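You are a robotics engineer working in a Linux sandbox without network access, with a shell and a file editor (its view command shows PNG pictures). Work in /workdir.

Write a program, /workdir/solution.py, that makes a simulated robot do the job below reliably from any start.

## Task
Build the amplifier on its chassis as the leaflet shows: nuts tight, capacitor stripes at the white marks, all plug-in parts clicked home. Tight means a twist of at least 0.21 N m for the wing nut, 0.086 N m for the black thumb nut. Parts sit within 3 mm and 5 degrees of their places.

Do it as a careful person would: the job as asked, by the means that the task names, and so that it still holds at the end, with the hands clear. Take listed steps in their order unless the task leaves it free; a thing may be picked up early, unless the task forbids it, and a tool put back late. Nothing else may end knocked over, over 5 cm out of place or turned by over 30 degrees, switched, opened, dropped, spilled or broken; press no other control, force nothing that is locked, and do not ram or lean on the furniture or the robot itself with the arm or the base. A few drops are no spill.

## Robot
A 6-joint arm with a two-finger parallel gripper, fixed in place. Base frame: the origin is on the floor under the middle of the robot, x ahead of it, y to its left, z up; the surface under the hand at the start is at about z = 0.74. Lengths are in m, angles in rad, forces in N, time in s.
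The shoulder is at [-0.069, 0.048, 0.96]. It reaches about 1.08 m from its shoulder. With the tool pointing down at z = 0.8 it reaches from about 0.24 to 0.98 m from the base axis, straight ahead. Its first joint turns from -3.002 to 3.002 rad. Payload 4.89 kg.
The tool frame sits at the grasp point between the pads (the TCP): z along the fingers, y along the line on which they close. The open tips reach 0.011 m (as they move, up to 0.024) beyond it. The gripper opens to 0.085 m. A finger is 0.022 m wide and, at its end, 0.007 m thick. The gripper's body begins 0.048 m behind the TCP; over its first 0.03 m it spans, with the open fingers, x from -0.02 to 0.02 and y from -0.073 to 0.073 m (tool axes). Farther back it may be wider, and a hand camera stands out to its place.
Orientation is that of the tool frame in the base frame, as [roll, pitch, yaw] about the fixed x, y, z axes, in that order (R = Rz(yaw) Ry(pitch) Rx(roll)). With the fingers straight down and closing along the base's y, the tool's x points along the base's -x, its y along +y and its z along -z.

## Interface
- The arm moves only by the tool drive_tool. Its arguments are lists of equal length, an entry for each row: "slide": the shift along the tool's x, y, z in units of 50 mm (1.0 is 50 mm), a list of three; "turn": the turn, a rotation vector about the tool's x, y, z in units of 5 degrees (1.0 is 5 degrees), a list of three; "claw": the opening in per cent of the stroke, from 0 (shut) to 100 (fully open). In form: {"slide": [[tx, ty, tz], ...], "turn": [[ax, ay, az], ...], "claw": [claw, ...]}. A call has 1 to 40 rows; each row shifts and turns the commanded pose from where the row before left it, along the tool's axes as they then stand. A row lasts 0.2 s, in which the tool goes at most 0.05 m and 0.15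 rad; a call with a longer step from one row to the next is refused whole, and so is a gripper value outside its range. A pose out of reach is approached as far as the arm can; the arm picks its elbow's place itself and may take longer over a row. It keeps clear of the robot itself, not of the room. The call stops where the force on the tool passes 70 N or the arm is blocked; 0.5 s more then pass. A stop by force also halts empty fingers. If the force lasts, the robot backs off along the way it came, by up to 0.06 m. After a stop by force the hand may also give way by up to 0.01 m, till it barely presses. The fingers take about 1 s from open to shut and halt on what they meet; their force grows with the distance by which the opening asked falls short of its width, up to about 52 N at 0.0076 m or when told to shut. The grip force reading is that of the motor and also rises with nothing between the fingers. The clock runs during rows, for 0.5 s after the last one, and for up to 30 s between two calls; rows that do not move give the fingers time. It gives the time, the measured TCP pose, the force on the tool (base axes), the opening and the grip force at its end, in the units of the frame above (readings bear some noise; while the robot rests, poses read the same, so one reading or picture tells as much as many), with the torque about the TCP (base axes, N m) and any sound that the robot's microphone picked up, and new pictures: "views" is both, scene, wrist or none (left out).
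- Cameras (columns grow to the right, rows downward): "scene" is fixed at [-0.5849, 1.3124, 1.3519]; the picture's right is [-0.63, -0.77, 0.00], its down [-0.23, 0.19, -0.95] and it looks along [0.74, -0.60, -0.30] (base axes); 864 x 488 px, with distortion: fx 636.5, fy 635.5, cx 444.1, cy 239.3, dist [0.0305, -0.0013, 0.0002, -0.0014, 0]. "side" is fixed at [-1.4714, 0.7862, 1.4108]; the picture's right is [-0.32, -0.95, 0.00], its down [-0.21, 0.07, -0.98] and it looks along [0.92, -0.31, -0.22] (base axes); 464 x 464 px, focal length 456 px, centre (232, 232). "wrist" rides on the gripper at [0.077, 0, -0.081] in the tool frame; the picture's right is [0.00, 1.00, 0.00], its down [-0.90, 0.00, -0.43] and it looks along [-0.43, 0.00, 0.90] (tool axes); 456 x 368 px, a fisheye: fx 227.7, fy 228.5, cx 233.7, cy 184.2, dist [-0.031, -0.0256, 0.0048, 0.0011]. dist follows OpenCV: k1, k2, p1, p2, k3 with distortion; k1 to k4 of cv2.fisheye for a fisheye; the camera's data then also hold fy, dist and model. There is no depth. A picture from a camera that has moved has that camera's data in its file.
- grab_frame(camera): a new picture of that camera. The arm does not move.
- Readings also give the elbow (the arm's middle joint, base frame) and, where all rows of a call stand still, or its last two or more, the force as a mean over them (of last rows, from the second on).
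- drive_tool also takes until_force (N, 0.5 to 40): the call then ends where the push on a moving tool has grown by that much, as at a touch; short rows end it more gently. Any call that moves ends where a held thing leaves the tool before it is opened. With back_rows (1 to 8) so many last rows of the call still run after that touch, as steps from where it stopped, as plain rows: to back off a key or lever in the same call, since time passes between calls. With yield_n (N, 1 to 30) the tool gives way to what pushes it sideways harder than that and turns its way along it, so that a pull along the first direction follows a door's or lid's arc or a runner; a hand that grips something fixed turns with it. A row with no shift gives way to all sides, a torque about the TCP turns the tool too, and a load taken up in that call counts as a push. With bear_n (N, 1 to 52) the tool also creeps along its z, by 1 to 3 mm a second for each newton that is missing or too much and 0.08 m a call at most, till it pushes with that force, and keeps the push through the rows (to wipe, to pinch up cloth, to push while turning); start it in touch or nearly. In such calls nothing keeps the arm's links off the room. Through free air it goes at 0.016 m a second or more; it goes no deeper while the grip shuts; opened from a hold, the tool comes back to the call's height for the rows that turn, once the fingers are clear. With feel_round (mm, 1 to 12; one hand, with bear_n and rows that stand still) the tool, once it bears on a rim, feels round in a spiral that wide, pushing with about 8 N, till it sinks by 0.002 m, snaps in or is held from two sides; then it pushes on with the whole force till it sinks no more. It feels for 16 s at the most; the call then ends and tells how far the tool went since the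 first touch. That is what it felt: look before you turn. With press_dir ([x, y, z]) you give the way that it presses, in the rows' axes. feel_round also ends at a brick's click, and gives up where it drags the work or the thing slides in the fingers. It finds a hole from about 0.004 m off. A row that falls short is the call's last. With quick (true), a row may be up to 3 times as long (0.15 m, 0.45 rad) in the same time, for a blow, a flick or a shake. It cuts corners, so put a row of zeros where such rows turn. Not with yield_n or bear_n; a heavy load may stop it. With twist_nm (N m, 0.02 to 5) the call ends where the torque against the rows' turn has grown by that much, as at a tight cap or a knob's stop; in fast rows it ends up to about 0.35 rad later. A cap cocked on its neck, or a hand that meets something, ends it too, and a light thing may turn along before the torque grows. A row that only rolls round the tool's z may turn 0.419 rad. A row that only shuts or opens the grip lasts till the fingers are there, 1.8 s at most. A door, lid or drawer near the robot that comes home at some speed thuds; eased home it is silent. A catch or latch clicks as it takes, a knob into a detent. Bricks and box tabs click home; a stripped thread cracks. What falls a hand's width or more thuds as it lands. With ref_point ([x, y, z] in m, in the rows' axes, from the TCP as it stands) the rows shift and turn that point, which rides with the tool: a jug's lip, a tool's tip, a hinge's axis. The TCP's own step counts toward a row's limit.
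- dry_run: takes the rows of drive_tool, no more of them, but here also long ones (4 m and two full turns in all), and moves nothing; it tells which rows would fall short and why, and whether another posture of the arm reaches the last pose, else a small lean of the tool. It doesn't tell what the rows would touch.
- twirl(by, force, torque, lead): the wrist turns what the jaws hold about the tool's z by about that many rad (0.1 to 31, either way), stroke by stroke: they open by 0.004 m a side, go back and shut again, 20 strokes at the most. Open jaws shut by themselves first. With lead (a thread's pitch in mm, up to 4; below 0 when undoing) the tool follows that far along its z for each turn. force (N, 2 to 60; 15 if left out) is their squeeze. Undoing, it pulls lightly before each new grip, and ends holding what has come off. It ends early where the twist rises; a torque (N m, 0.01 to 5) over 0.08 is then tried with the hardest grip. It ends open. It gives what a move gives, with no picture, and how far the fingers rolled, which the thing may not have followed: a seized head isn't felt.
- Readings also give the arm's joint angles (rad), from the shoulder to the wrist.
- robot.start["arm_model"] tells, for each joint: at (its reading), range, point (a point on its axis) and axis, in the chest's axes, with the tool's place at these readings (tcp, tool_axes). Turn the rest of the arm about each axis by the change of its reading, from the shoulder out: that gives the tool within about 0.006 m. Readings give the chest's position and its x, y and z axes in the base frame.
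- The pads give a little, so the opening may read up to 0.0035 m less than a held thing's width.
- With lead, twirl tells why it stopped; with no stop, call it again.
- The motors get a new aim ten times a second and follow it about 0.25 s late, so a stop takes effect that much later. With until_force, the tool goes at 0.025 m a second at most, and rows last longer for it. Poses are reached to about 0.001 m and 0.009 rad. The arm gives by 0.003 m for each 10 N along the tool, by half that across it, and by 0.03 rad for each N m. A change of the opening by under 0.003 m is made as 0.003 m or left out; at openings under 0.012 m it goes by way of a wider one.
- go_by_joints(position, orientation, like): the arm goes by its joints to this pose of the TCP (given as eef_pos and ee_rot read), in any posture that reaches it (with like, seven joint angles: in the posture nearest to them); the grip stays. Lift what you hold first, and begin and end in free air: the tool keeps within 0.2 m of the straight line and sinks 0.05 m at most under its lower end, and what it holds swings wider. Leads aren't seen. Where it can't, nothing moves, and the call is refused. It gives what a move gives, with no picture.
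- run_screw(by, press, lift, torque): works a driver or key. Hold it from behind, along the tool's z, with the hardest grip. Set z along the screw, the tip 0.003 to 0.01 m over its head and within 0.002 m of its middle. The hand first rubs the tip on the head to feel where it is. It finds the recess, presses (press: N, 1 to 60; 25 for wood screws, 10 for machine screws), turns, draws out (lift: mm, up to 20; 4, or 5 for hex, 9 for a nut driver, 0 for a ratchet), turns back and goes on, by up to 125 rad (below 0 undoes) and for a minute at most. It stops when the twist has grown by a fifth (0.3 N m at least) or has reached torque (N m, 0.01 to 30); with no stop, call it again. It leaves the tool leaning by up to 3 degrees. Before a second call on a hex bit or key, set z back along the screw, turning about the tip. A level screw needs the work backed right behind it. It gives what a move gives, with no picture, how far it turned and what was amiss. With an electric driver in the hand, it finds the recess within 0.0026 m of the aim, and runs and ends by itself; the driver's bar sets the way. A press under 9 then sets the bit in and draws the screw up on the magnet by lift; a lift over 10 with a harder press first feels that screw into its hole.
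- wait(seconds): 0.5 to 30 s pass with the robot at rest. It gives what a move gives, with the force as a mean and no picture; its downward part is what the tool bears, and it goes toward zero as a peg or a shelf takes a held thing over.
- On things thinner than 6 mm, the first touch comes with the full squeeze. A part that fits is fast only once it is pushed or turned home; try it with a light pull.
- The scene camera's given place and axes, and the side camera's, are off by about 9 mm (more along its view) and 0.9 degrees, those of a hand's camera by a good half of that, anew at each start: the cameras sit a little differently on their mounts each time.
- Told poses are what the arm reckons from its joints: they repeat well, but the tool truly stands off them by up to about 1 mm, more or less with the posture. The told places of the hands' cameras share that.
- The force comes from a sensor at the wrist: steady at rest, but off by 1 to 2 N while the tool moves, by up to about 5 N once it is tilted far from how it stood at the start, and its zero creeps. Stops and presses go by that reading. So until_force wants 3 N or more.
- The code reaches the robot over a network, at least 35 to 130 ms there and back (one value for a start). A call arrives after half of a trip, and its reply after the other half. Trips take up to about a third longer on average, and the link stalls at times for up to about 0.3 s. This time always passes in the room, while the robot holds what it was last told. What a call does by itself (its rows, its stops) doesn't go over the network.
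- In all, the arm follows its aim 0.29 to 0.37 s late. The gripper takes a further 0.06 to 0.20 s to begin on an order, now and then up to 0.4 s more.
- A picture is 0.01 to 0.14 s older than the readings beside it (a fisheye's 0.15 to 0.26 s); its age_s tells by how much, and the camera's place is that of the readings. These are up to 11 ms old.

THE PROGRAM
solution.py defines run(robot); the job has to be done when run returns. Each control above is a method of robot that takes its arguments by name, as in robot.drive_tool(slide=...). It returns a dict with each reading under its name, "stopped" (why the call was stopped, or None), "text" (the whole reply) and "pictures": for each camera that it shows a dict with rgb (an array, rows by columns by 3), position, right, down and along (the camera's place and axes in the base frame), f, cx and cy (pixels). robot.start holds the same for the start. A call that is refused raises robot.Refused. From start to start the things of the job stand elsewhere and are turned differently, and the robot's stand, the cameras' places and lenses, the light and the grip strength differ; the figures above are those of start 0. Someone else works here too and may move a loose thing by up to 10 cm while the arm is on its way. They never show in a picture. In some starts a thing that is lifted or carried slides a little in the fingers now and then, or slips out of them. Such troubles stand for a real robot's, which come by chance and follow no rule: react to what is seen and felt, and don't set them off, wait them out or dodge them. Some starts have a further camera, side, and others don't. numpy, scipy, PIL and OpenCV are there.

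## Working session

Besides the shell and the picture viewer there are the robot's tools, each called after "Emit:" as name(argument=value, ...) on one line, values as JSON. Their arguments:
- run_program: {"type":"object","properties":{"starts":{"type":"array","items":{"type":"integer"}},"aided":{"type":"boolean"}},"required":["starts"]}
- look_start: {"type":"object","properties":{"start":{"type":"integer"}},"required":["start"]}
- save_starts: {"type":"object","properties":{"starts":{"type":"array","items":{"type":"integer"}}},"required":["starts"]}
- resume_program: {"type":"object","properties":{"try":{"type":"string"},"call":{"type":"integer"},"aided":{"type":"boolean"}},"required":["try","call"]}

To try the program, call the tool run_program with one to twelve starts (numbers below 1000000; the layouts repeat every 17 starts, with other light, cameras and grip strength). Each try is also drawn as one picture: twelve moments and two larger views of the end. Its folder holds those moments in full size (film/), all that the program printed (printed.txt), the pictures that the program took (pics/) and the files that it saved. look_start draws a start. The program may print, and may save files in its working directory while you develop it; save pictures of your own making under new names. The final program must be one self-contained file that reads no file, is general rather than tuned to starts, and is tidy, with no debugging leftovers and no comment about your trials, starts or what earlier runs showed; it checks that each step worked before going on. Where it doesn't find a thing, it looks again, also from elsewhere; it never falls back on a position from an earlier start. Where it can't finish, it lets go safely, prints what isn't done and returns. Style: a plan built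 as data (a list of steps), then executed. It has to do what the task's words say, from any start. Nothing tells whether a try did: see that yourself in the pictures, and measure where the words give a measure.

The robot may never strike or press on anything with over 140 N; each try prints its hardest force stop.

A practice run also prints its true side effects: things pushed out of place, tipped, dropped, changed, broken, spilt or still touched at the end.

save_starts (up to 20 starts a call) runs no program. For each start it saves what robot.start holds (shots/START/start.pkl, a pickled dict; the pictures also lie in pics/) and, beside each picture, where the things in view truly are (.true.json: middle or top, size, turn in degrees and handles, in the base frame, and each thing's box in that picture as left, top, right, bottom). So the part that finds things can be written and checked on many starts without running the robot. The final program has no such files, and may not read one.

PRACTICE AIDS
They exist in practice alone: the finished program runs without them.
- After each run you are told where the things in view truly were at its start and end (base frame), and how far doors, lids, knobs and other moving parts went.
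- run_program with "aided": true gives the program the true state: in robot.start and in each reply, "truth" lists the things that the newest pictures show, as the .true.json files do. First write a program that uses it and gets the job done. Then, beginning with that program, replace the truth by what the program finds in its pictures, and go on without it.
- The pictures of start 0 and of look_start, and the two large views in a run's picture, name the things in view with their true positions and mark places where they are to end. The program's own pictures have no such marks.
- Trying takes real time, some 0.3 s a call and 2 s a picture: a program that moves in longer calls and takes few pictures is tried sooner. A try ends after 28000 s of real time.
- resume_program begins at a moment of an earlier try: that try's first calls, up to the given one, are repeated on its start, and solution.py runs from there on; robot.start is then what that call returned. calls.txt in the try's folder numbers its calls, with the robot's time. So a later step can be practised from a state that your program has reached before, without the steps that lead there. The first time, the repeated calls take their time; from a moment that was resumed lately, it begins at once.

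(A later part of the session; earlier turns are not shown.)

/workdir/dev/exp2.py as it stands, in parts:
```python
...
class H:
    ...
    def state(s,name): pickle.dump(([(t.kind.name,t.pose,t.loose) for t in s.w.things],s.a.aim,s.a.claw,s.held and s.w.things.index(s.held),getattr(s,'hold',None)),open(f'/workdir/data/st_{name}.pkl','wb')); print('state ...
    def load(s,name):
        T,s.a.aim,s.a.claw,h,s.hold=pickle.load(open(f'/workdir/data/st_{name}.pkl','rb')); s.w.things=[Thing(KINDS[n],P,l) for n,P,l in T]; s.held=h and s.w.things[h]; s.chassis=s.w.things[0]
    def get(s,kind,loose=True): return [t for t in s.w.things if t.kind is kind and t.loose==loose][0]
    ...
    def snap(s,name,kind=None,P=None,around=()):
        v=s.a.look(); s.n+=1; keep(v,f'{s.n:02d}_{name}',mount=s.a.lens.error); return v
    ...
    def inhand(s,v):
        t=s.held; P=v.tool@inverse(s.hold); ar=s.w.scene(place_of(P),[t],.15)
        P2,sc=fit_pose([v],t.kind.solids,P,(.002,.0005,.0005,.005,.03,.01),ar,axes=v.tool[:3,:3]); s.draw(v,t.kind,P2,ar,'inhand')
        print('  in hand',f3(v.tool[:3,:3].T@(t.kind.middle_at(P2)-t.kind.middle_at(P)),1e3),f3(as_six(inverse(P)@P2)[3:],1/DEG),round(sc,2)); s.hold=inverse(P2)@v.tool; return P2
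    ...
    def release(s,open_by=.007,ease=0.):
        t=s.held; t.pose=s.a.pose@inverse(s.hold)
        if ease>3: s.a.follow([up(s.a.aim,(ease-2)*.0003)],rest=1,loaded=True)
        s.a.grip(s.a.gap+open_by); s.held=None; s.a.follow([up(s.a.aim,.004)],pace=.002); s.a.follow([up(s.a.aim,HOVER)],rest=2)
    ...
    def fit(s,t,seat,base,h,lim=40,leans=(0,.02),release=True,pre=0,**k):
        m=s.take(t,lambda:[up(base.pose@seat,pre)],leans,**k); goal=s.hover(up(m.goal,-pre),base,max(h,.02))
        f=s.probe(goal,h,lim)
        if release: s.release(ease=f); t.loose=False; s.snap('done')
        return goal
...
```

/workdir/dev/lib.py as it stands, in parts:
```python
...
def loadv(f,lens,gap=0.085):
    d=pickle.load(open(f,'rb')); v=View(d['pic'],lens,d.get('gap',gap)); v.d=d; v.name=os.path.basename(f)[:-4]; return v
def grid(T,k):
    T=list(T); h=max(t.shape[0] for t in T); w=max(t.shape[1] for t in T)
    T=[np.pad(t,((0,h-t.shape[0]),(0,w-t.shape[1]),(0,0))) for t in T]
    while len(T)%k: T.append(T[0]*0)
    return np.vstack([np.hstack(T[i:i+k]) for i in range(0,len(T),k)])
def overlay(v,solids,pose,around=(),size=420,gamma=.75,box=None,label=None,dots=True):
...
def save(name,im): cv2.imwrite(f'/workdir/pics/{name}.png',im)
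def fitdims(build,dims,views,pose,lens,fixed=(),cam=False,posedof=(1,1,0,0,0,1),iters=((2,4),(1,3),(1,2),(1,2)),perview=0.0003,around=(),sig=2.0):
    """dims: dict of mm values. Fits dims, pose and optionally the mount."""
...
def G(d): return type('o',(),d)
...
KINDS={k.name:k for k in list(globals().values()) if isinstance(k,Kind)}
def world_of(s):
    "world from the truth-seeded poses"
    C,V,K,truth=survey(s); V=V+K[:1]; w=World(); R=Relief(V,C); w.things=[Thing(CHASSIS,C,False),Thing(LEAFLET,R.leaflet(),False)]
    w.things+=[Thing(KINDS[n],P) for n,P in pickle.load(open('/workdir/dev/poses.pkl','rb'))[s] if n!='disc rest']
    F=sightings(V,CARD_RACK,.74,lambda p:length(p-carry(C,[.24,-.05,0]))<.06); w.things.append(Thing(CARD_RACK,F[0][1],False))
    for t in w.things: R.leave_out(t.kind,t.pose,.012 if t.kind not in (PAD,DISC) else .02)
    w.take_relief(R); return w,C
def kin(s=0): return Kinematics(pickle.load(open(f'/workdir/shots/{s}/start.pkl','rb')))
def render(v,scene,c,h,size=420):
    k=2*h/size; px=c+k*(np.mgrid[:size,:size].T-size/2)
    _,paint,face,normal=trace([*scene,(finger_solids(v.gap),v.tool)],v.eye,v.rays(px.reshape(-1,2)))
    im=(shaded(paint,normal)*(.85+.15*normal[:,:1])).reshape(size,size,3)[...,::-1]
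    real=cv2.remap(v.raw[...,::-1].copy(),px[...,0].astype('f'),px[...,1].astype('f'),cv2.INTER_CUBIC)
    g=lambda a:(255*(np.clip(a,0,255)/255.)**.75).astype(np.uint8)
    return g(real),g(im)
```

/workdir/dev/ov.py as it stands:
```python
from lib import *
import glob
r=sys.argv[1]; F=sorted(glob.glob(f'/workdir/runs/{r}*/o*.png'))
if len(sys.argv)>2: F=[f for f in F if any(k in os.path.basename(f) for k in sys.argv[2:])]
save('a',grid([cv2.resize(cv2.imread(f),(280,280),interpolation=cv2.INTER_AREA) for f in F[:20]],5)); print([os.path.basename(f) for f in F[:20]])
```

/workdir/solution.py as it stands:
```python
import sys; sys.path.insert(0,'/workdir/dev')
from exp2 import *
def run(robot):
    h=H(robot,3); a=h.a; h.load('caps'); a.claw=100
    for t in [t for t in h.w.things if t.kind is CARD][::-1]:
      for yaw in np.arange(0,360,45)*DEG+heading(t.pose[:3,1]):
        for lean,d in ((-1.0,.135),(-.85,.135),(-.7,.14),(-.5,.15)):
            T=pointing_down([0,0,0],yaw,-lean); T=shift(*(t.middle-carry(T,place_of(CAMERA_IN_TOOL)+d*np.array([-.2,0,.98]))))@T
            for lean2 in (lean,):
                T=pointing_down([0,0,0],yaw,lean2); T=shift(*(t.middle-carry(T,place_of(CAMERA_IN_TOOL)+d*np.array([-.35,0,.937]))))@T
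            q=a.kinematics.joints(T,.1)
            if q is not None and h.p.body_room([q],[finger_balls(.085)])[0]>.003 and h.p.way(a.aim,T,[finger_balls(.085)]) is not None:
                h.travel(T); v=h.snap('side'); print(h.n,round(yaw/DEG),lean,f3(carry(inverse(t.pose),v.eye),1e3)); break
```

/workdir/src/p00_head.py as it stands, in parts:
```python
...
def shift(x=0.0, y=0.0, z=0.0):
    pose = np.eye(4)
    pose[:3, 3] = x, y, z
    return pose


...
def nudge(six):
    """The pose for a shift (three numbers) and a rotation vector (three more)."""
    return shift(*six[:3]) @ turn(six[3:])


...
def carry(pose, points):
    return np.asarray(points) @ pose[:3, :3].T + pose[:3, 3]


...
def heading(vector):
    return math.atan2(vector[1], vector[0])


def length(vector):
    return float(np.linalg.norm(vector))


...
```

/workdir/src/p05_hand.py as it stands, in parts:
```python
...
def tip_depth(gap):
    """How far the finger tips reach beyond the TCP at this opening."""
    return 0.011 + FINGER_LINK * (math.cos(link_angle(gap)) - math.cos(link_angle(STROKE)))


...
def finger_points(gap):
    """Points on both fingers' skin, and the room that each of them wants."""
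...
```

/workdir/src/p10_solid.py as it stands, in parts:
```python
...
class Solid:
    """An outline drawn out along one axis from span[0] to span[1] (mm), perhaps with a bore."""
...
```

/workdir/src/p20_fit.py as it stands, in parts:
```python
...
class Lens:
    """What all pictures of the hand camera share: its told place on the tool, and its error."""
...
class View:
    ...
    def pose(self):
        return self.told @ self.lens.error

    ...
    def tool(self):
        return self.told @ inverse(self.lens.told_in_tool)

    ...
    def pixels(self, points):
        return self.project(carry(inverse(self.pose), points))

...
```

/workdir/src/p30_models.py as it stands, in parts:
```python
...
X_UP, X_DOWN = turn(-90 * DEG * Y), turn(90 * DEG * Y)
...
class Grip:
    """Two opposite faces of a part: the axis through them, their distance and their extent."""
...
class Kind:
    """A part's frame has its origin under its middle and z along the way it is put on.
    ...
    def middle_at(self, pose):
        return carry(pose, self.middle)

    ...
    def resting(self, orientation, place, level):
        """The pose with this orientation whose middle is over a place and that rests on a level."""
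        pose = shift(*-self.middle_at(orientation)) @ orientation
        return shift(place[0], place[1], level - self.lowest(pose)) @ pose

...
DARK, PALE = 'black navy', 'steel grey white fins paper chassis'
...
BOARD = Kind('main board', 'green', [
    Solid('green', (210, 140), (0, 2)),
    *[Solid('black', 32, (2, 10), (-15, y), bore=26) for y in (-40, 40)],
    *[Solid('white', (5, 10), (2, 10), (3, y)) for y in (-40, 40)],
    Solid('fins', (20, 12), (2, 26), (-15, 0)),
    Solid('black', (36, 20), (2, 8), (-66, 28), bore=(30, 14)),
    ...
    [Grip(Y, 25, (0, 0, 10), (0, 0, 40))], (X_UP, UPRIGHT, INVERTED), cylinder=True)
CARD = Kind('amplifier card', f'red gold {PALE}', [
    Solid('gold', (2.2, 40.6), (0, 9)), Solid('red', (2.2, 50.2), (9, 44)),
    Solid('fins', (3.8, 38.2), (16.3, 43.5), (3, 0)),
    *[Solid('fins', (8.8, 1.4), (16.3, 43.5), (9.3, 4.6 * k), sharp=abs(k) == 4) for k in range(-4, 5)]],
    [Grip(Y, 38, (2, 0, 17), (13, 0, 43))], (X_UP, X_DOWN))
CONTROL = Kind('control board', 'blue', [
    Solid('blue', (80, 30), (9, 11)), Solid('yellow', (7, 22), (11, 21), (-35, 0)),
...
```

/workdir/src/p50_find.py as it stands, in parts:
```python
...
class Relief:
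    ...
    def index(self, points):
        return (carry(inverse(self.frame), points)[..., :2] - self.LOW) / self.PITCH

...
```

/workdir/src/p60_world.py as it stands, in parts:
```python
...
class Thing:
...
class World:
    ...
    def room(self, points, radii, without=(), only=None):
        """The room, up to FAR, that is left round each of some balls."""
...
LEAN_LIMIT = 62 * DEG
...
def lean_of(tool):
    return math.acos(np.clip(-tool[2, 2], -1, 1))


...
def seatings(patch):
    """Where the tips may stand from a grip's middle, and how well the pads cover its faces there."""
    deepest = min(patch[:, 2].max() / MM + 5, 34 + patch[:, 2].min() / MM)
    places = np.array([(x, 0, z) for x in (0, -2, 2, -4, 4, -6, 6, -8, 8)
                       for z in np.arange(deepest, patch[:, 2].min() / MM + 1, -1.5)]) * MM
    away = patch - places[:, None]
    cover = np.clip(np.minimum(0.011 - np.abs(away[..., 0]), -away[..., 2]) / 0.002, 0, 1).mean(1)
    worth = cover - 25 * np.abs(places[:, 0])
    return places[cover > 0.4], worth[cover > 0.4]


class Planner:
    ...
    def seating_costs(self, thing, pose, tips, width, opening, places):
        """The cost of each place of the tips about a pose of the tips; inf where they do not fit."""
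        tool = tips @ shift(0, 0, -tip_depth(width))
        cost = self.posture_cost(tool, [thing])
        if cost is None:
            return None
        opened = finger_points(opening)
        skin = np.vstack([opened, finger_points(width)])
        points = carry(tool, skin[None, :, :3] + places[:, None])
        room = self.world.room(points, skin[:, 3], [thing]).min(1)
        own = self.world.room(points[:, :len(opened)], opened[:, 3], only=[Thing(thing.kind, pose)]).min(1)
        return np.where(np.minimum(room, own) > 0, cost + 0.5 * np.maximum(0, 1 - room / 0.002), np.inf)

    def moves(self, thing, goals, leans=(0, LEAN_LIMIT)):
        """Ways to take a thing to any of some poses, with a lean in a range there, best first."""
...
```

Emit:
resume_program(try="027_start3", call=1074)

```text
start 3: the program ran to its end; ended at 1870 s after 21 calls; force stops 0; side effects: none; picture: runs/030_start3/film.png
truly, at the start (base frame, m): rubber pad middle [0.489, 0.307, 0.762], turned -111.0 degrees; ring transformer middle [0.647, 0.182, 0.755], turned -93.0 degrees; clamp disc middle [0.57, 0.276, 0.762], turned -111.0 degrees; green main board middle [0.736, -0.478, 0.753], turned 89.0 degrees; wing nut middle [0.484, 0.179, 0.746], turned 107.0 degrees; black thumb nut middle [0.315, 0.367, 0.748], turned -108.0 degrees; black thumb nut middle [0.392, 0.389, 0.748], turned 93.0 degrees; white ceramic fuse middle [0.346, -0.523, 0.753], turned -51.0 degrees; white ceramic fuse middle [0.371, -0.503, 0.753], turned -51.0 degrees; yellow fuse cover middle [0.616, -0.277, 0.749], turned 13.0 degrees; blue relay middle [0.356, 0.182, 0.746], turned 15.0 degrees; striped capacitor middle [0.424, -0.391, 0.752], turned 122.0 degrees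; striped capacitor middle [0.717, -0.24, 0.752], turned 43.0 degrees; red amplifier card middle [0.4, -0.124, 0.747], turned -25.0 degrees; red amplifier card middle [0.384, -0.205, 0.747], turned -110.0 degrees; blue control board middle [0.565, -0.468, 0.755], turned -77.0 degrees
truly, at the end (base frame, m): rubber pad middle [0.54, 0.068, 0.75], turned -136.0 degrees; ring transformer middle [0.54, 0.068, 0.767], turned -120.0 degrees; clamp disc middle [0.541, 0.068, 0.784], turned -135.0 degrees; green main board middle [0.541, -0.097, 0.773], turned -90.0 degrees; wing nut middle [0.54, 0.068, 0.794], turned 64.0 degrees; black thumb nut middle [0.48, -0.193, 0.772], turned 62.0 degrees; black thumb nut middle [0.601, 0.0, 0.772], turned 141.0 degrees; yellow fuse cover middle [0.511, -0.031, 0.772], turned 0.0 degrees; blue relay middle [0.569, -0.031, 0.776], turned -90.0 degrees; striped capacitor middle [0.582, -0.082, 0.782], turned -90.0 degrees; striped capacitor middle [0.501, -0.082, 0.782], turned -85.0 degrees; red amplifier card middle [0.4, -0.124, 0.747], turned -25.0 degrees; red amplifier card middle [0.384, -0.205, 0.747], turned -110.0 degrees; blue control board middle [0.565, -0.468, 0.755], turned -77.0 degrees; grey ribbed knob middle [0.826, -0.164, 0.748], turned 113.0 degrees; grey ribbed knob middle [0.532, -0.396, 0.748], turned 143.0 degrees
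1 205 -0.7 [149.1, 35.0, 54.7]
2 250 -0.7 [148.8, 1.4, 69.8]
3 295 -0.7 [148.6, -32.9, 57.7]
4 340 -0.5 [165.6, -20.8, 23.4]
5 385 -0.5 [165.5, -16.6, 9.1]
6 430 -0.5 [165.4, -2.5, 2.5]
7 -116 -0.7 [149.6, 47.9, 20.2]
8 -71 -0.5 [165.4, 16.7, 35.9]
9 19 -0.5 [165.7, -13.0, 37.9]
10 109 -0.7 [149.2, -35.1, -10.3]
```

```bash
cd /workdir; sed -i 's/((-1.0,.135),(-.85,.135),(-.7,.14),(-.5,.15))/((.8,.16),(.7,.16),(.6,.16),(.5,.16))/' solution.py
```

```text
(no output)
```

Emit:
resume_program(try="027_start3", call=1074)

```text
start 3: the program ran to its end; ended at 1888 s after 25 calls; force stops 0; side effects: none; picture: runs/031_start3/film.png
truly, at the start (base frame, m): rubber pad middle [0.489, 0.307, 0.762], turned -111.0 degrees; ring transformer middle [0.647, 0.182, 0.755], turned -93.0 degrees; clamp disc middle [0.57, 0.276, 0.762], turned -111.0 degrees; green main board middle [0.736, -0.478, 0.753], turned 89.0 degrees; wing nut middle [0.484, 0.179, 0.746], turned 107.0 degrees; black thumb nut middle [0.315, 0.367, 0.748], turned -108.0 degrees; black thumb nut middle [0.392, 0.389, 0.748], turned 93.0 degrees; white ceramic fuse middle [0.346, -0.523, 0.753], turned -51.0 degrees; white ceramic fuse middle [0.371, -0.503, 0.753], turned -51.0 degrees; yellow fuse cover middle [0.616, -0.277, 0.749], turned 13.0 degrees; blue relay middle [0.356, 0.182, 0.746], turned 15.0 degrees; striped capacitor middle [0.424, -0.391, 0.752], turned 122.0 degrees; striped capacitor middle [0.717, -0.24, 0.752], turned 43.0 degrees; red amplifier card middle [0.4, -0.124, 0.747], turned -25.0 degrees; red amplifier card middle [0.384, -0.205, 0.747], turned -110.0 degrees; blue control board middle [0.565, -0.468, 0.755], turned -77.0 degrees
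truly, at the end (base frame, m): rubber pad middle [0.54, 0.068, 0.75], turned -136.0 degrees; ring transformer middle [0.54, 0.068, 0.767], turned -120.0 degrees; clamp disc middle [0.541, 0.068, 0.784], turned -135.0 degrees; green main board middle [0.541, -0.097, 0.773], turned -90.0 degrees; wing nut middle [0.54, 0.068, 0.794], turned 64.0 degrees; black thumb nut middle [0.48, -0.193, 0.772], turned 62.0 degrees; black thumb nut middle [0.601, 0.0, 0.772], turned 141.0 degrees; yellow fuse cover middle [0.511, -0.031, 0.772], turned 0.0 degrees; blue relay middle [0.569, -0.031, 0.776], turned -90.0 degrees; striped capacitor middle [0.582, -0.082, 0.782], turned -90.0 degrees; striped capacitor middle [0.501, -0.082, 0.782], turned -85.0 degrees; red amplifier card middle [0.4, -0.124, 0.747], turned -25.0 degrees; red amplifier card middle [0.384, -0.205, 0.747], turned -110.0 degrees; blue control board middle [0.565, -0.468, 0.755], turned -77.0 degrees; grey ribbed knob middle [0.532, -0.396, 0.748], turned 143.0 degrees; orange ribbed knob middle [0.251, -0.234, 0.748], turned 175.0 degrees
1 160 0.8 [72.8, -157.9, 20.1]
2 205 0.8 [71.9, -110.8, -90.5]
3 250 0.8 [72.5, 2.1, -135.3]
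4 295 0.5 [116.1, 92.8, -69.5]
5 385 0.8 [72.0, 110.0, 134.7]
6 430 0.8 [72.3, -1.9, 179.9]
7 -116 0.8 [71.9, -156.7, 20.1]
8 -71 0.8 [72.4, -109.5, -90.3]
9 64 0.8 [72.5, 157.7, 24.9]
10 109 0.8 [72.1, 110.1, 135.5]
11 199 0.7 [87.6, -107.2, 127.0]
```

```bash
cd /workdir/dev; cat > t.py <<'E'
from lib import *
import glob
lens=Lens(); F=sorted(glob.glob('/workdir/runs/031_start3/*side.pkl')); V=[loadv(f,lens) for f in F]
lens.error=V[0].d['mount']; lens.told_in_tool=nudge(np.array([-.76,-.4,.24,0,0,0])*1e-3)@CAMERA_IN_TOOL
cards=[CARD.resting(P,CARD.middle_at(P),.74) for n,P,l in pickle.load(open('/workdir/data/st_caps.pkl','rb'))[0] if n=='amplifier card']
T=[]
for v in V[:10]:
    P=min(cards,key=lambda P:length(v.pixels(CARD.middle_at(P))-[234,168]))
    T+=render(v,[(CARD.solids,P)],v.pixels(CARD.middle_at(P)),50,390)
save('a',grid(T,4))
E
python t.py
```

```text
(no output)
```

View /workdir/pics/a.png

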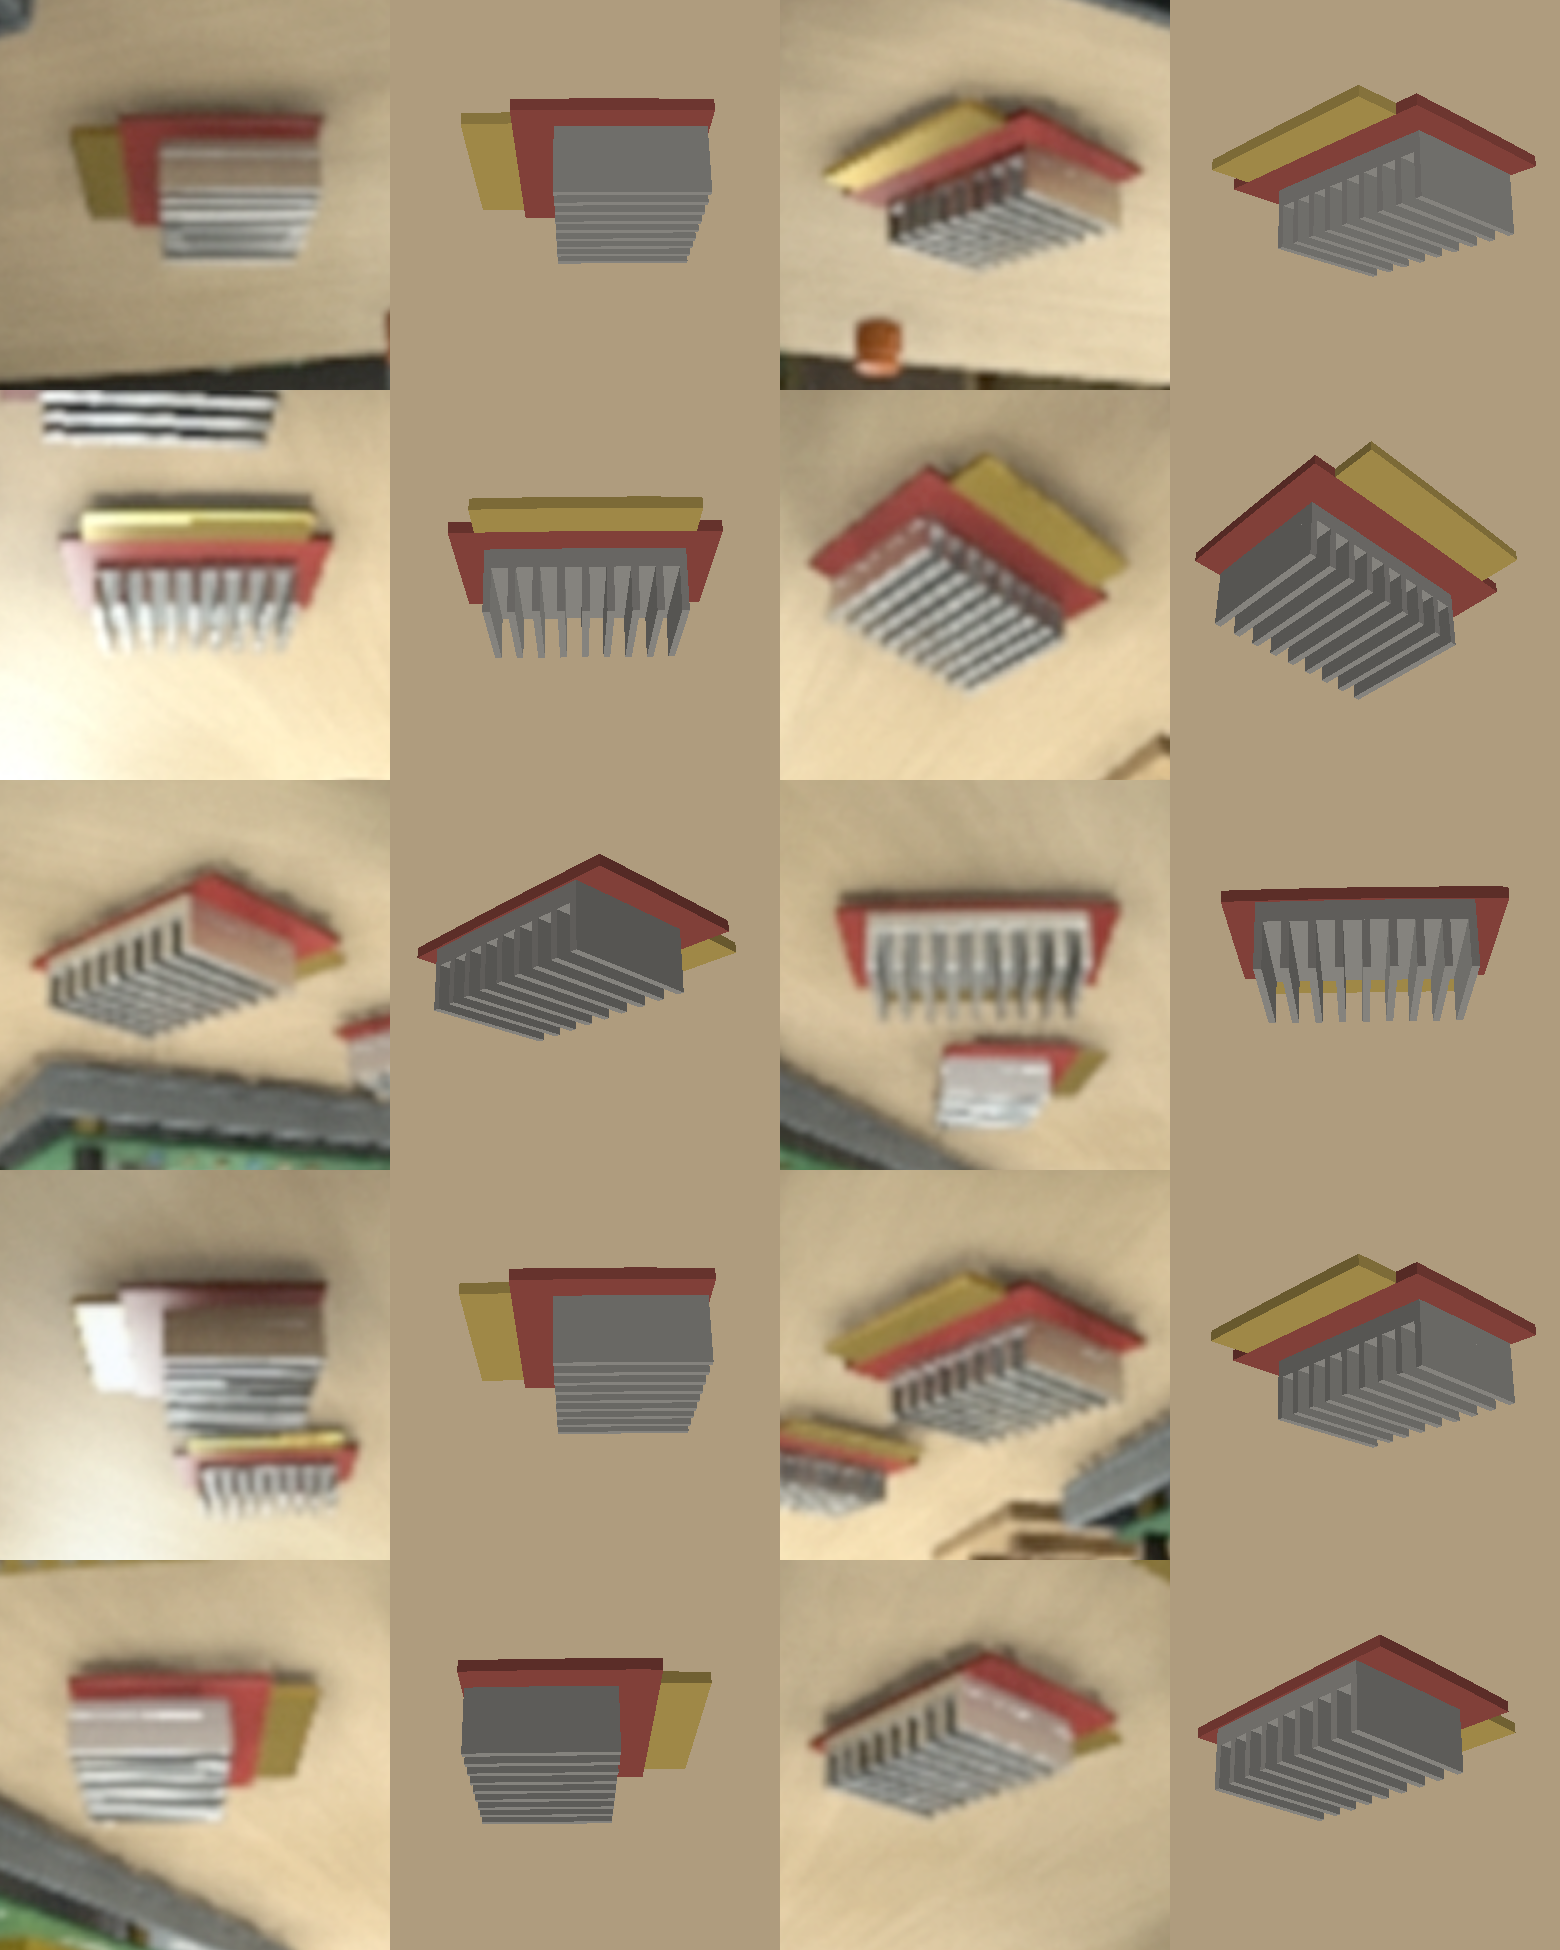

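```bash
cd /workdir/dev; cat > m_card.py <<'E'
from lib import *
import glob
lens=Lens(); V=[loadv(f,lens) for f in sorted(glob.glob('/workdir/runs/031_start3/*side.pkl'))]; V2=[loadv(f,lens) for f in sorted(glob.glob('/workdir/runs/030_start3/*side.pkl'))]
lens.error=V[0].d['mount']; lens.told_in_tool=nudge(np.array([-.76,-.4,.24,0,0,0])*1e-3)@CAMERA_IN_TOOL
def build(**d):
    g=G(d); return [Solid('gold',(g.t,g.tw),(g.t0,g.s)),Solid('red',(g.t,g.w),(g.s,44)),
      Solid('fins',(g.f-g.t/2,g.hw),(g.h0,g.h1),((g.f+g.t/2)/2,0))]
P0=[CARD.resting(P,CARD.middle_at(P),.74) for n,P,l in pickle.load(open('/workdir/data/st_caps.pkl','rb'))[0] if n=='amplifier card']
T=[]
for W,P in zip((V[6:]+V2[6:],V[:6]+V2[:6]),P0):
    dims=dict(t=2.0,tw=40.4,t0=0,s=8.8,w=50.2,hw=38.2,h0=16,h1=43.4,f=11)
    P=shift(0,0,.0026)@P
    dims,P,off=fitdims(build,dims,W,P,lens,posedof=(1,1,1,1,1,1),iters=((1,3),(1,3),(1,2),(1,2),(1,2)),sig=.6,perview=.0003)
    print(P,carry(P,[3.6,0,22]*np.array(MM)))
    T+=[overlay(v,build(**dims),shift(*o)@P,size=300) for v,o in zip(W[:5],off)]
save('a',grid(T,5))
E
python m_card.py
```

```text
rms 0.217 score 0.21 pose [ 0.3806 -0.1151  0.7435  1.9722 -0.4484  1.9804] mount [-0.0021 -0.0023 -0.0109  0.0014 -0.0027  0.0103] off sd mm [0.2028 0.2011 0.16  ]
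t=1.99, tw=40.53(±0.2), t0=0.95, s=9.39, w=50.19, hw=38.33, h0=16.36, h1=44.07, f=10.34
[[-0.0044 -0.4295  0.9031  0.3806]
 [-0.0014 -0.9031 -0.4295 -0.1151]
 [ 1.     -0.0032  0.0034  0.7435]
 [ 0.      0.      0.      1.    ]] [ 0.4005 -0.1246  0.7471]
rms 0.227 score 0.36 pose [ 0.3919 -0.185   0.7437  0.9471 -1.3577  0.9434] mount [-0.0021 -0.0023 -0.0109  0.0014 -0.0027  0.0103] off sd mm [0.111  0.1146 0.1817]
t=1.82, tw=40.26, t0=0.55, s=9.05, w=50.08, hw=38.31, h0=15.77, h1=43.79, f=10.33
[[-0.0001 -0.9382 -0.3461  0.3919]
 [-0.0028  0.3461 -0.9382 -0.185 ]
 [ 1.      0.0008 -0.0027  0.7437]
 [ 0.      0.      0.      1.    ]] [ 0.3843 -0.2057  0.7472]
```

View /workdir/pics/a.png

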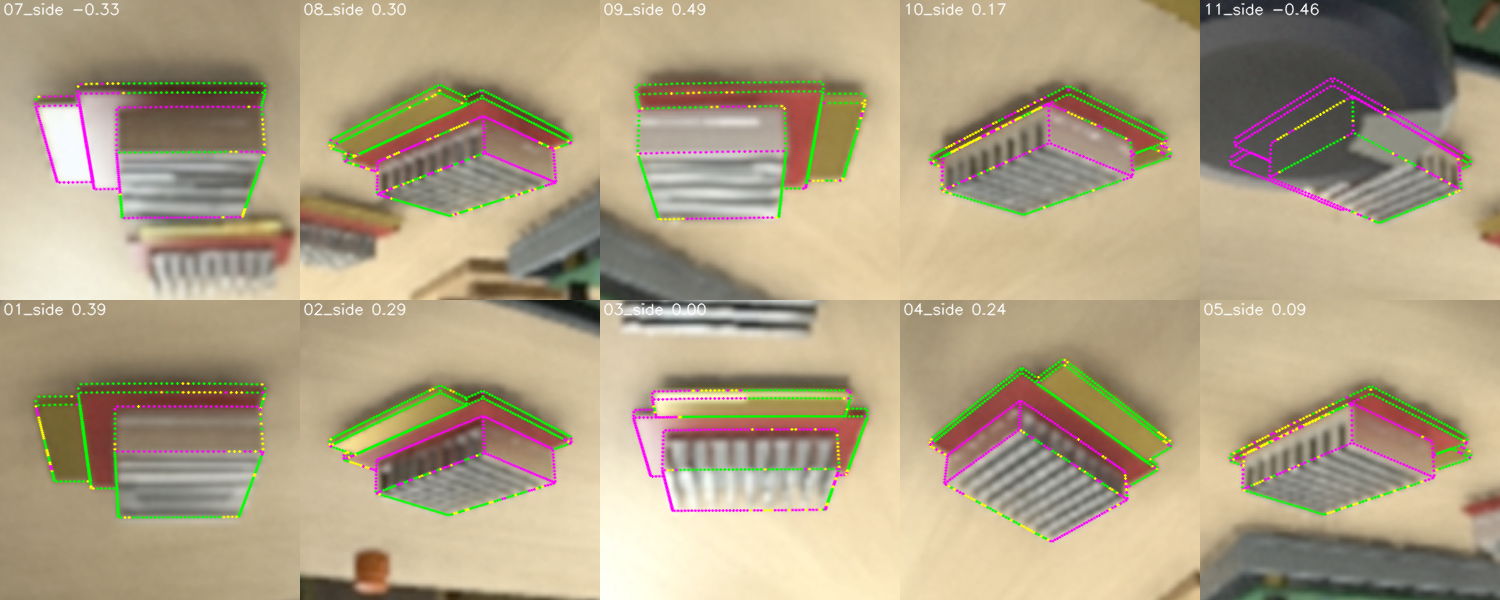

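```bash
cd /workdir; python - <<'E'
p='src/p30_models.py'; s=open(p).read()
old=s[s.index("CARD = Kind("):s.index("CONTROL = Kind(")]
new='''CARD = Kind('amplifier card', f'red gold {PALE}', [
    Solid('gold', (2, 40.3), (0.1, 8.6)), Solid('red', (2, 50.1), (8.6, 43.6)),
    Solid('fins', (3, 38.2), (15.6, 43.5), (2.5, 0)), Solid('black', (2.6, 16), (20, 36), (-2.3, 0)),
    *[Solid('fins', (6.6, 1.4), (15.6, 43.5), (7.3, 4.6 * k), sharp=abs(k) == 4) for k in range(-4, 5)]],
    [Grip(Y, 38, (3, 0, 17), (10.5, 0, 43))], (X_UP, X_DOWN))
'''
open(p,'w').write(s.replace(old,new))
p='src/p60_world.py'; s=open(p).read()
s=s.replace('''        opened = finger_points(opening)
        skin = np.vstack([opened, finger_points(width)])
''','''        skin = np.vstack([finger_points(opening), finger_points(width + 0.0025)])
''').replace("own = self.world.room(points[:, :len(opened)], opened[:, 3], only=","own = self.world.room(points, skin[:, 3], only=")
s=s.replace("np.arange(deepest, patch[:, 2].min() / MM + 1, -1.5)","np.arange(deepest, patch[:, 2].min() / MM + 1, -1.0)")
open(p,'w').write(s)
E
cd dev; cat > t.py <<'E'
from lib import *
w,C=world_of(3); T=pickle.load(open('/workdir/data/st_caps.pkl','rb'))[0]; w.things=[Thing(KINDS[n],P,l) for n,P,l in T]
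p=Planner(w,kin(3)); bd=[t for t in w.things if t.kind is BOARD][0]
for t in [t for t in w.things if t.kind is CARD]:
  t.pose=CARD.resting(t.pose,t.middle,.74)
  for x in (30,68):
    t0=time.time(); M=p.moves(t,[bd.pose@shift(x*MM,.03,.002)])
    print(x,round(time.time()-t0,1))
    for m in M: print('   ',round(m.cost,2),round(lean_of(m.source@m.hold)/DEG),round(lean_of(m.goal@m.hold)/DEG),(m.goal@m.hold)[2,0].round(2),(carry(m.hold,[0,0,tip_depth(m.width)])*1e3).round(1))
E
python t.py
```

```text
30 0.3
68 0.3
30 0.4
68 0.4
```

```bash
cd /workdir; sed -i 's/Grip(Y, 38, (3, 0, 17), (10.5, 0, 43))/Grip(Y, 38, (4, 0, 20), (10.5, 0, 40))/' src/p30_models.py; sed -i 's/return places\[cover > 0.4\], worth\[cover > 0.4\]/return places[cover > 0.25], worth[cover > 0.25]/' src/p60_world.py; cd dev; python t.py; cd ..; cat > solution.py <<'E'
import sys; sys.path.insert(0,'/workdir/dev')
from exp2 import *
def run(robot):
    h=H(robot,3); a=h.a; h.load('caps'); bd=h.get(BOARD,False); yaw=heading(bd.pose[:3,1])
    for x in (30,68):
        t=h.get(CARD); t.pose=CARD.resting(t.pose,t.middle,.74)
        goal=h.fit(t,shift(x*MM,.030,.002),bd,.011,lim=42,leans=(0,LEAN_LIMIT),release=False)
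        v=h.snap('in'); h.inhand(v); h.release(ease=40); t.loose=False; t.pose=goal; h.snap('done')
    h.state('cards')
E
```

```text
30 0.6
    -0.06 30 60 -0.87 [ 6.7  0.  27.4]
    0.18 45 45 -0.71 [ 9.1  0.  29. ]
68 0.6
    -0.06 30 60 -0.87 [ 6.7  0.  27.4]
    0.18 45 45 -0.71 [ 9.1  0.  29. ]
30 1.3
    -0.15 30 60 0.87 [ 6.7  0.  27.4]
    -0.06 30 60 -0.87 [ 6.7  0.  27.4]
    -0.05 45 45 -0.71 [ 9.1  0.  29. ]
    -0.03 60 30 -0.5 [10.8  0.  24.2]
    0.1 45 45 0.71 [ 9.1  0.  29. ]
68 1.2
    -0.15 30 60 0.87 [ 6.7  0.  27.4]
    -0.06 30 60 -0.87 [ 6.7  0.  27.4]
    -0.05 45 45 -0.71 [ 9.1  0.  29. ]
    -0.03 60 30 -0.5 [10.8  0.  24.2]
    0.1 45 45 0.71 [ 9.1  0.  29. ]
```

Emit:
resume_program(try="027_start3", call=1074)

```text
start 3: the program ran to its end; ended at 1961 s after 96 calls; force stops 0; side effects: none; picture: runs/032_start3/film.png
truly, at the start (base frame, m): rubber pad middle [0.489, 0.307, 0.762], turned -111.0 degrees; ring transformer middle [0.647, 0.182, 0.755], turned -93.0 degrees; clamp disc middle [0.57, 0.276, 0.762], turned -111.0 degrees; green main board middle [0.736, -0.478, 0.753], turned 89.0 degrees; wing nut middle [0.484, 0.179, 0.746], turned 107.0 degrees; black thumb nut middle [0.315, 0.367, 0.748], turned -108.0 degrees; black thumb nut middle [0.392, 0.389, 0.748], turned 93.0 degrees; white ceramic fuse middle [0.346, -0.523, 0.753], turned -51.0 degrees; white ceramic fuse middle [0.371, -0.503, 0.753], turned -51.0 degrees; yellow fuse cover middle [0.616, -0.277, 0.749], turned 13.0 degrees; blue relay middle [0.356, 0.182, 0.746], turned 15.0 degrees; striped capacitor middle [0.424, -0.391, 0.752], turned 122.0 degrees; striped capacitor middle [0.717, -0.24, 0.752], turned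 43.0 degrees; red amplifier card middle [0.4, -0.124, 0.747], turned -25.0 degrees; red amplifier card middle [0.384, -0.205, 0.747], turned -110.0 degrees; blue control board middle [0.565, -0.468, 0.755], turned -77.0 degrees
truly, at the end (base frame, m): rubber pad middle [0.54, 0.068, 0.75], turned -136.0 degrees; ring transformer middle [0.54, 0.068, 0.767], turned -120.0 degrees; clamp disc middle [0.541, 0.068, 0.784], turned -135.0 degrees; green main board middle [0.541, -0.097, 0.773], turned -90.0 degrees; wing nut middle [0.54, 0.068, 0.794], turned 64.0 degrees; black thumb nut middle [0.48, -0.193, 0.772], turned 63.0 degrees; black thumb nut middle [0.601, 0.0, 0.772], turned 141.0 degrees; yellow fuse cover middle [0.511, -0.031, 0.772], turned 0.0 degrees; blue relay middle [0.569, -0.031, 0.776], turned -90.0 degrees; striped capacitor middle [0.582, -0.082, 0.782], turned -90.0 degrees; striped capacitor middle [0.501, -0.082, 0.782], turned -85.0 degrees; red amplifier card middle [0.571, -0.131, 0.784], turned -90.0 degrees; red amplifier card middle [0.571, -0.169, 0.784], turned -90.0 degrees; blue control board middle [0.565, -0.468, 0.755], turned -77.0 degrees; grey ribbed knob middle [0.826, -0.164, 0.748], turned 113.0 degrees; orange ribbed knob middle [0.251, -0.234, 0.748], turned 175.0 degrees
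amplifier card scores [60.6, 57.2, 66.5] hover d [0.0, 0.0, 0.0] lean 30 gap 0.038 F [1.0, 1.3, -1.7] [1.1, 1.3, -1.2] closing moved [-0.0, -0.2, -0.0]
  in hand [0.1, -0.3, 0.1] [0.2, -0.8, 0.0] 0.52
  base moved [-0.4, 0.7, 0.0] 0.16
  probe 10.2:0 9.3:0 8.6:2 8.2:3 7.4:5 7.0:7 6.9:9 6.6:13 6.2:16(-1,2) 5.5:15(-2,2) 5.3:17(-2,2) 4.8:20(-2,2) 4.3:23(-2,2) 4.2:24(-2,2) 1.1:17(-2,2)[[('heard', 'snap')]] 1.1:21(-2,2) 1.0:24(-3,2) 1.0:27(-2,3) 1.1:30(-3,3) 0.9:33(-3,2) 0.7:36(-4,-0) 0.1:39(-5,-1) -0.5:39(-3,-3) -1.1:42(-4,-5) -1.2:43(-4,-4) 
  in hand [-1.3, -0.2, 0.3] [-0.1, 0.9, -0.0] 0.25
amplifier card scores [47.6, 40.0, 14.7] hover d [-0.2, 0.1, -0.0] lean 30 gap 0.038 F [1.2, 1.5, 0.2] [1.2, 1.4, 0.5] closing moved [-0.1, -1.0, 0.1]
  in hand [-0.1, 0.1, -0.1] [-0.1, 0.4, -0.0] 0.47
  base moved [0.2, -0.1, 0.0] 0.3
  probe 9.7:0 8.6:1 8.4:2 8.1:3 7.3:5 7.1:6 6.9:9 6.5:12 5.6:12 5.0:15 4.7:17(-0,2) 1.5:12[[('heard', 'snap')]] 1.5:15 1.5:18 1.4:18 1.4:21 1.4:24(0,2) 1.2:27(0,2) 1.1:30(-0,2) 1.2:34(-3,1) 0.6:36(-2,-0) -0.3:36(-2,-2) -0.2:38(-2,-4) -0.8:40(-2,-5) -0.9:42(-2,-4) 
  in hand [0.6, 0.1, -0.1] [0.1, 1.9, 0.2] 0.4
state cards clock 1961.0
```

```bash
cd /workdir; head -14 runs/032_start3/printed.txt | cut -c1-700; cd dev; python ov.py 032 held inhand
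```

```text
amplifier card scores [60.6, 57.2, 66.5] hover d [0.0, 0.0, 0.0] lean 30 gap 0.038 F [1.0, 1.3, -1.7] [1.1, 1.3, -1.2] closing moved [-0.0, -0.2, -0.0]
  in hand [0.1, -0.3, 0.1] [0.2, -0.8, 0.0] 0.52
  base moved [-0.4, 0.7, 0.0] 0.16
  probe 10.2:0 9.3:0 8.6:2 8.2:3 7.4:5 7.0:7 6.9:9 6.6:13 6.2:16(-1,2) 5.5:15(-2,2) 5.3:17(-2,2) 4.8:20(-2,2) 4.3:23(-2,2) 4.2:24(-2,2) 1.1:17(-2,2)[[('heard', 'snap')]] 1.1:21(-2,2) 1.0:24(-3,2) 1.0:27(-2,3) 1.1:30(-3,3) 0.9:33(-3,2) 0.7:36(-4,-0) 0.1:39(-5,-1) -0.5:39(-3,-3) -1.1:42(-4,-5) -1.2:43(-4,-4) 
  in hand [-1.3, -0.2, 0.3] [-0.1, 0.9, -0.0] 0.25
amplifier card scores [47.6, 40.0, 14.7] hover d [-0.2, 0.1, -0.0] lean 30 gap 0.038 F [1.2, 1.5, 0.2] [1.2, 1.4, 0.5] closing moved [-0.1, -1.0, 0.1]
  in hand [-0.1, 0.1, -0.1] [-0.1, 0.4, -0.0] 0.47
  base moved [0.2, -0.1, 0.0] 0.3
  probe 9.7:0 8.6:1 8.4:2 8.1:3 7.3:5 7.1:6 6.9:9 6.5:12 5.6:12 5.0:15 4.7:17(-0,2) 1.5:12[[('heard', 'snap')]] 1.5:15 1.5:18 1.4:18 1.4:21 1.4:24(0,2) 1.2:27(0,2) 1.1:30(-0,2) 1.2:34(-3,1) 0.6:36(-2,-0) -0.3:36(-2,-2) -0.2:38(-2,-4) -0.8:40(-2,-5) -0.9:42(-2,-4) 
  in hand [0.6, 0.1, -0.1] [0.1, 1.9, 0.2] 0.4
state cards clock 1961.0
['o03_held.png', 'o04_inhand.png', 'o05_inhand.png', 'o09_held.png', 'o10_inhand.png', 'o11_inhand.png']
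```

View /workdir/pics/a.png

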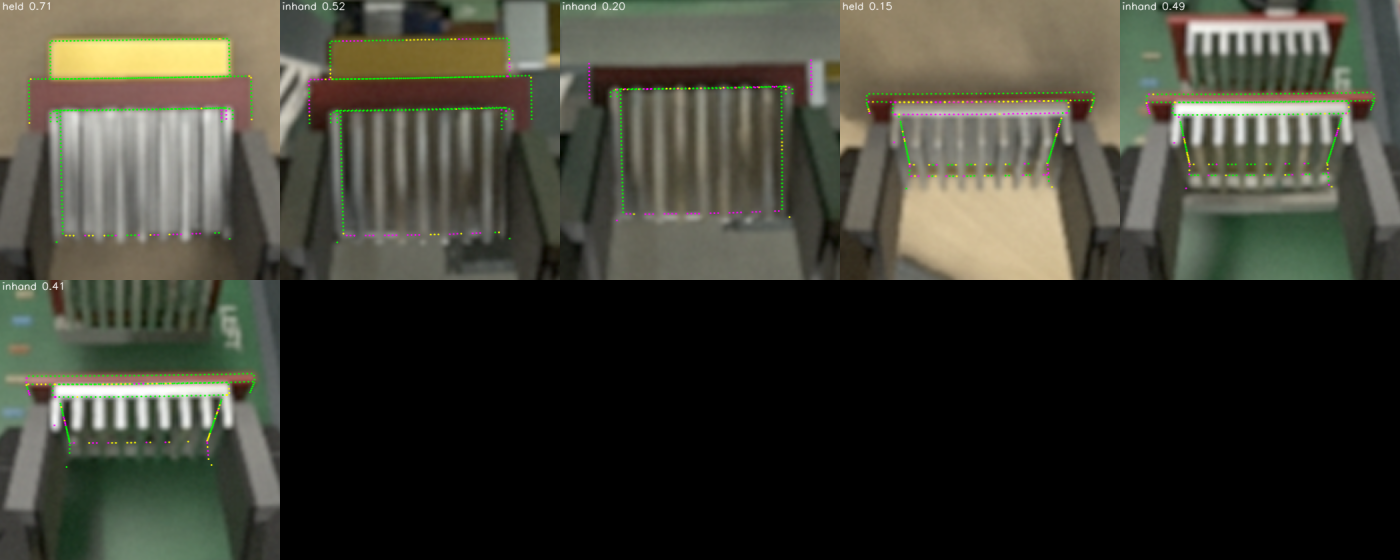

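```bash
cd /workdir/dev; cat survey.py t_find.py par.sh; cat > m_cap.py <<'E'
from lib import *
import glob
lens=Lens(); L=lambda n:loadv(glob.glob(f'/workdir/runs/027_start3/{n:02d}_*.pkl')[0],lens)
lens.error=L(1).d['mount']; lens.told_in_tool=nudge(np.array([-.76,-.4,.24,0,0,0])*1e-3)@CAMERA_IN_TOOL
T=[]
for n in (10,11,12,13,14,15,16,17,18,1,3,7):
    v=L(n); nm=v.name
    p=carry(v.tool,[0,0,.06 if 'hover' in nm or 'done' in nm else .018]) if 'see' not in nm else carry(v.tool@CAMERA_IN_TOOL,[0,0,0])+v.tool[:3,:3]@(.165*np.array([-.35,0,.937]))
    T.append(render(v,[],v.pixels(p),.03*228/length(p-v.eye),380)[0])
save('a',grid(T,4))
E
python m_cap.py
```

```text
import sys; sys.path.insert(0,'/workdir/dev')
from exp import *
def run(robot):
    a=Arm(robot); C,v=find_chassis(a); C,V=calibrate(a,C,v)
    for i,v in enumerate(V): keep(v,f'cal{i}')
    pickle.dump((C,a.lens.error),open('cal.pkl','wb'))
    a.follow([shift(0,0,1.0-a.pose[2,3])@a.pose])
    truth={}
    for i,(x,y) in enumerate([(-.4,-.15),(-.15,-.17),(.1,-.17),(.35,-.17),(.55,-.15),(.5,.08),(.3,.08),(0,0.02),(-.35,.05)]):
        p=carry(C,[x,y,0]); P=over(p,.33,heading(C[:3,1]))
        while a.kinematics.joints(P) is None and length(p[:2])>.5: p[:2]*=.98; P=over(p,.33,heading(C[:3,1]))
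        if go(a,P):
            o=robot.grab_frame(camera='wrist'); keep(View(o['pictures']['wrist'],a.lens,a.gap),f'sv{i}')
            for t in o['truth']: truth[(t['name'],tuple(t['centre']))]=t
    pickle.dump(list(truth.values()),open('truth.pkl','wb')); print(len(truth))
from lib import *
BIG=[(BOARD,1,0),(PAD,1,.02),(DISC,1,.02),(RING,1,0),(COVER,1,0),(CONTROL,1,0),(CARD,2,0),(CAPACITOR,2,0),(CARD_RACK,1,0)]
SMALL=[(RELAY,1,0),(FUSE,2,.0103),(WING_NUT,1,0),(THUMB_NUT,2,0),(ORANGE_KNOB,1,0),(GREY_KNOB,2,0)]
for s in map(int,sys.argv[1:]):
    C,V,K,truth=survey(s); V=V+K[:1]; t0=time.time()
    R=Relief(V,C); L=R.leaflet(); known=[(CHASSIS,C)]+([(LEAFLET,L)] if L is not None else [])
    line=f'{s}: '; h0=R.heights.copy()
    def clear(p,known,m=.002):
        for k,P in known:
            if cv2.pointPolygonTest(cv2.convexHull(np.float32(carry(P,k.corners)[:,:2])),tuple(p[:2]),True)>-m: return False
        return True
    def wanted(p): return R.at(R.bench,p) and length(p[:2]-place_of(C)[:2])<.62 and clear(p,[q for q in known if q[0] is not CARD_RACK])
    for group in [[b] for b in BIG]+[SMALL]:
        F=sorted([(sc,kind,P) for kind,n,lev in group for sc,P in sightings(V,kind,.74+lev,wanted,[(CHASSIS.solids,C)])],key=lambda f:-f[0])
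        taken=[]
        for sc,kind,P in F:
            if clear(kind.middle_at(P),[(k,p) for _,k,p in taken],.004) and wanted(kind.middle_at(P)): taken.append((sc,kind,P))
        for kind,n,lev in group:
            F=[(sc,P) for sc,k,P in taken if k is kind]
            tr=[np.array(t['centre']) for t in truth if TRUE.get(t['name']) is kind]
            def ok(P): return not tr or min(length((kind.middle_at(P)-c)[:2]) for c in tr)<.008
            good=[f for f in F if ok(f[1])][:n]; bad=[f for f in F if not ok(f[1])] if tr else F[n:]
            if len(good)<len(tr) or (bad and good and bad[0][0]>good[-1][0]-.08 and len(tr) in (0,n)):
                line+=f"{kind.name[:6]} {'/'.join('%d'%(100*g[0]) for g in good)}({(int(100*bad[0][0]),carry(inverse(C),place_of(bad[0][1]))[:2].round(2).tolist()) if bad else ''}) "
            known+=[(kind,f[1]) for f in F[:n]]
    print(line,f'{time.time()-t0:.0f}s',flush=True)
    for k,P in known: R.leave_out(k,P,.012)
    im=cv2.applyColorMap(np.uint8(R.heights/.3*255),cv2.COLORMAP_JET); im[R.heights==0]=(200,200,200); im[(R.heights==0)&(h0>0)]=(120,120,120); im[~R.bench]=0
    for k,P in known: cv2.polylines(im,[cv2.convexHull(np.int32(np.rint(R.index(carry(P,k.corners)))))],True,(0,0,0))
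    cv2.imwrite(f'/workdir/pics/rel{s:02d}.png',im[::-1])
cd /workdir/dev; export OMP_NUM_THREADS=1 OPENBLAS_NUM_THREADS=1
python $1 0 1 2 3 4 5 6 7 8 > /tmp/o1 2>&1 & python $1 9 10 11 12 13 14 15 16 > /tmp/o2 2>&1; wait; cat /tmp/o1 /tmp/o2
```

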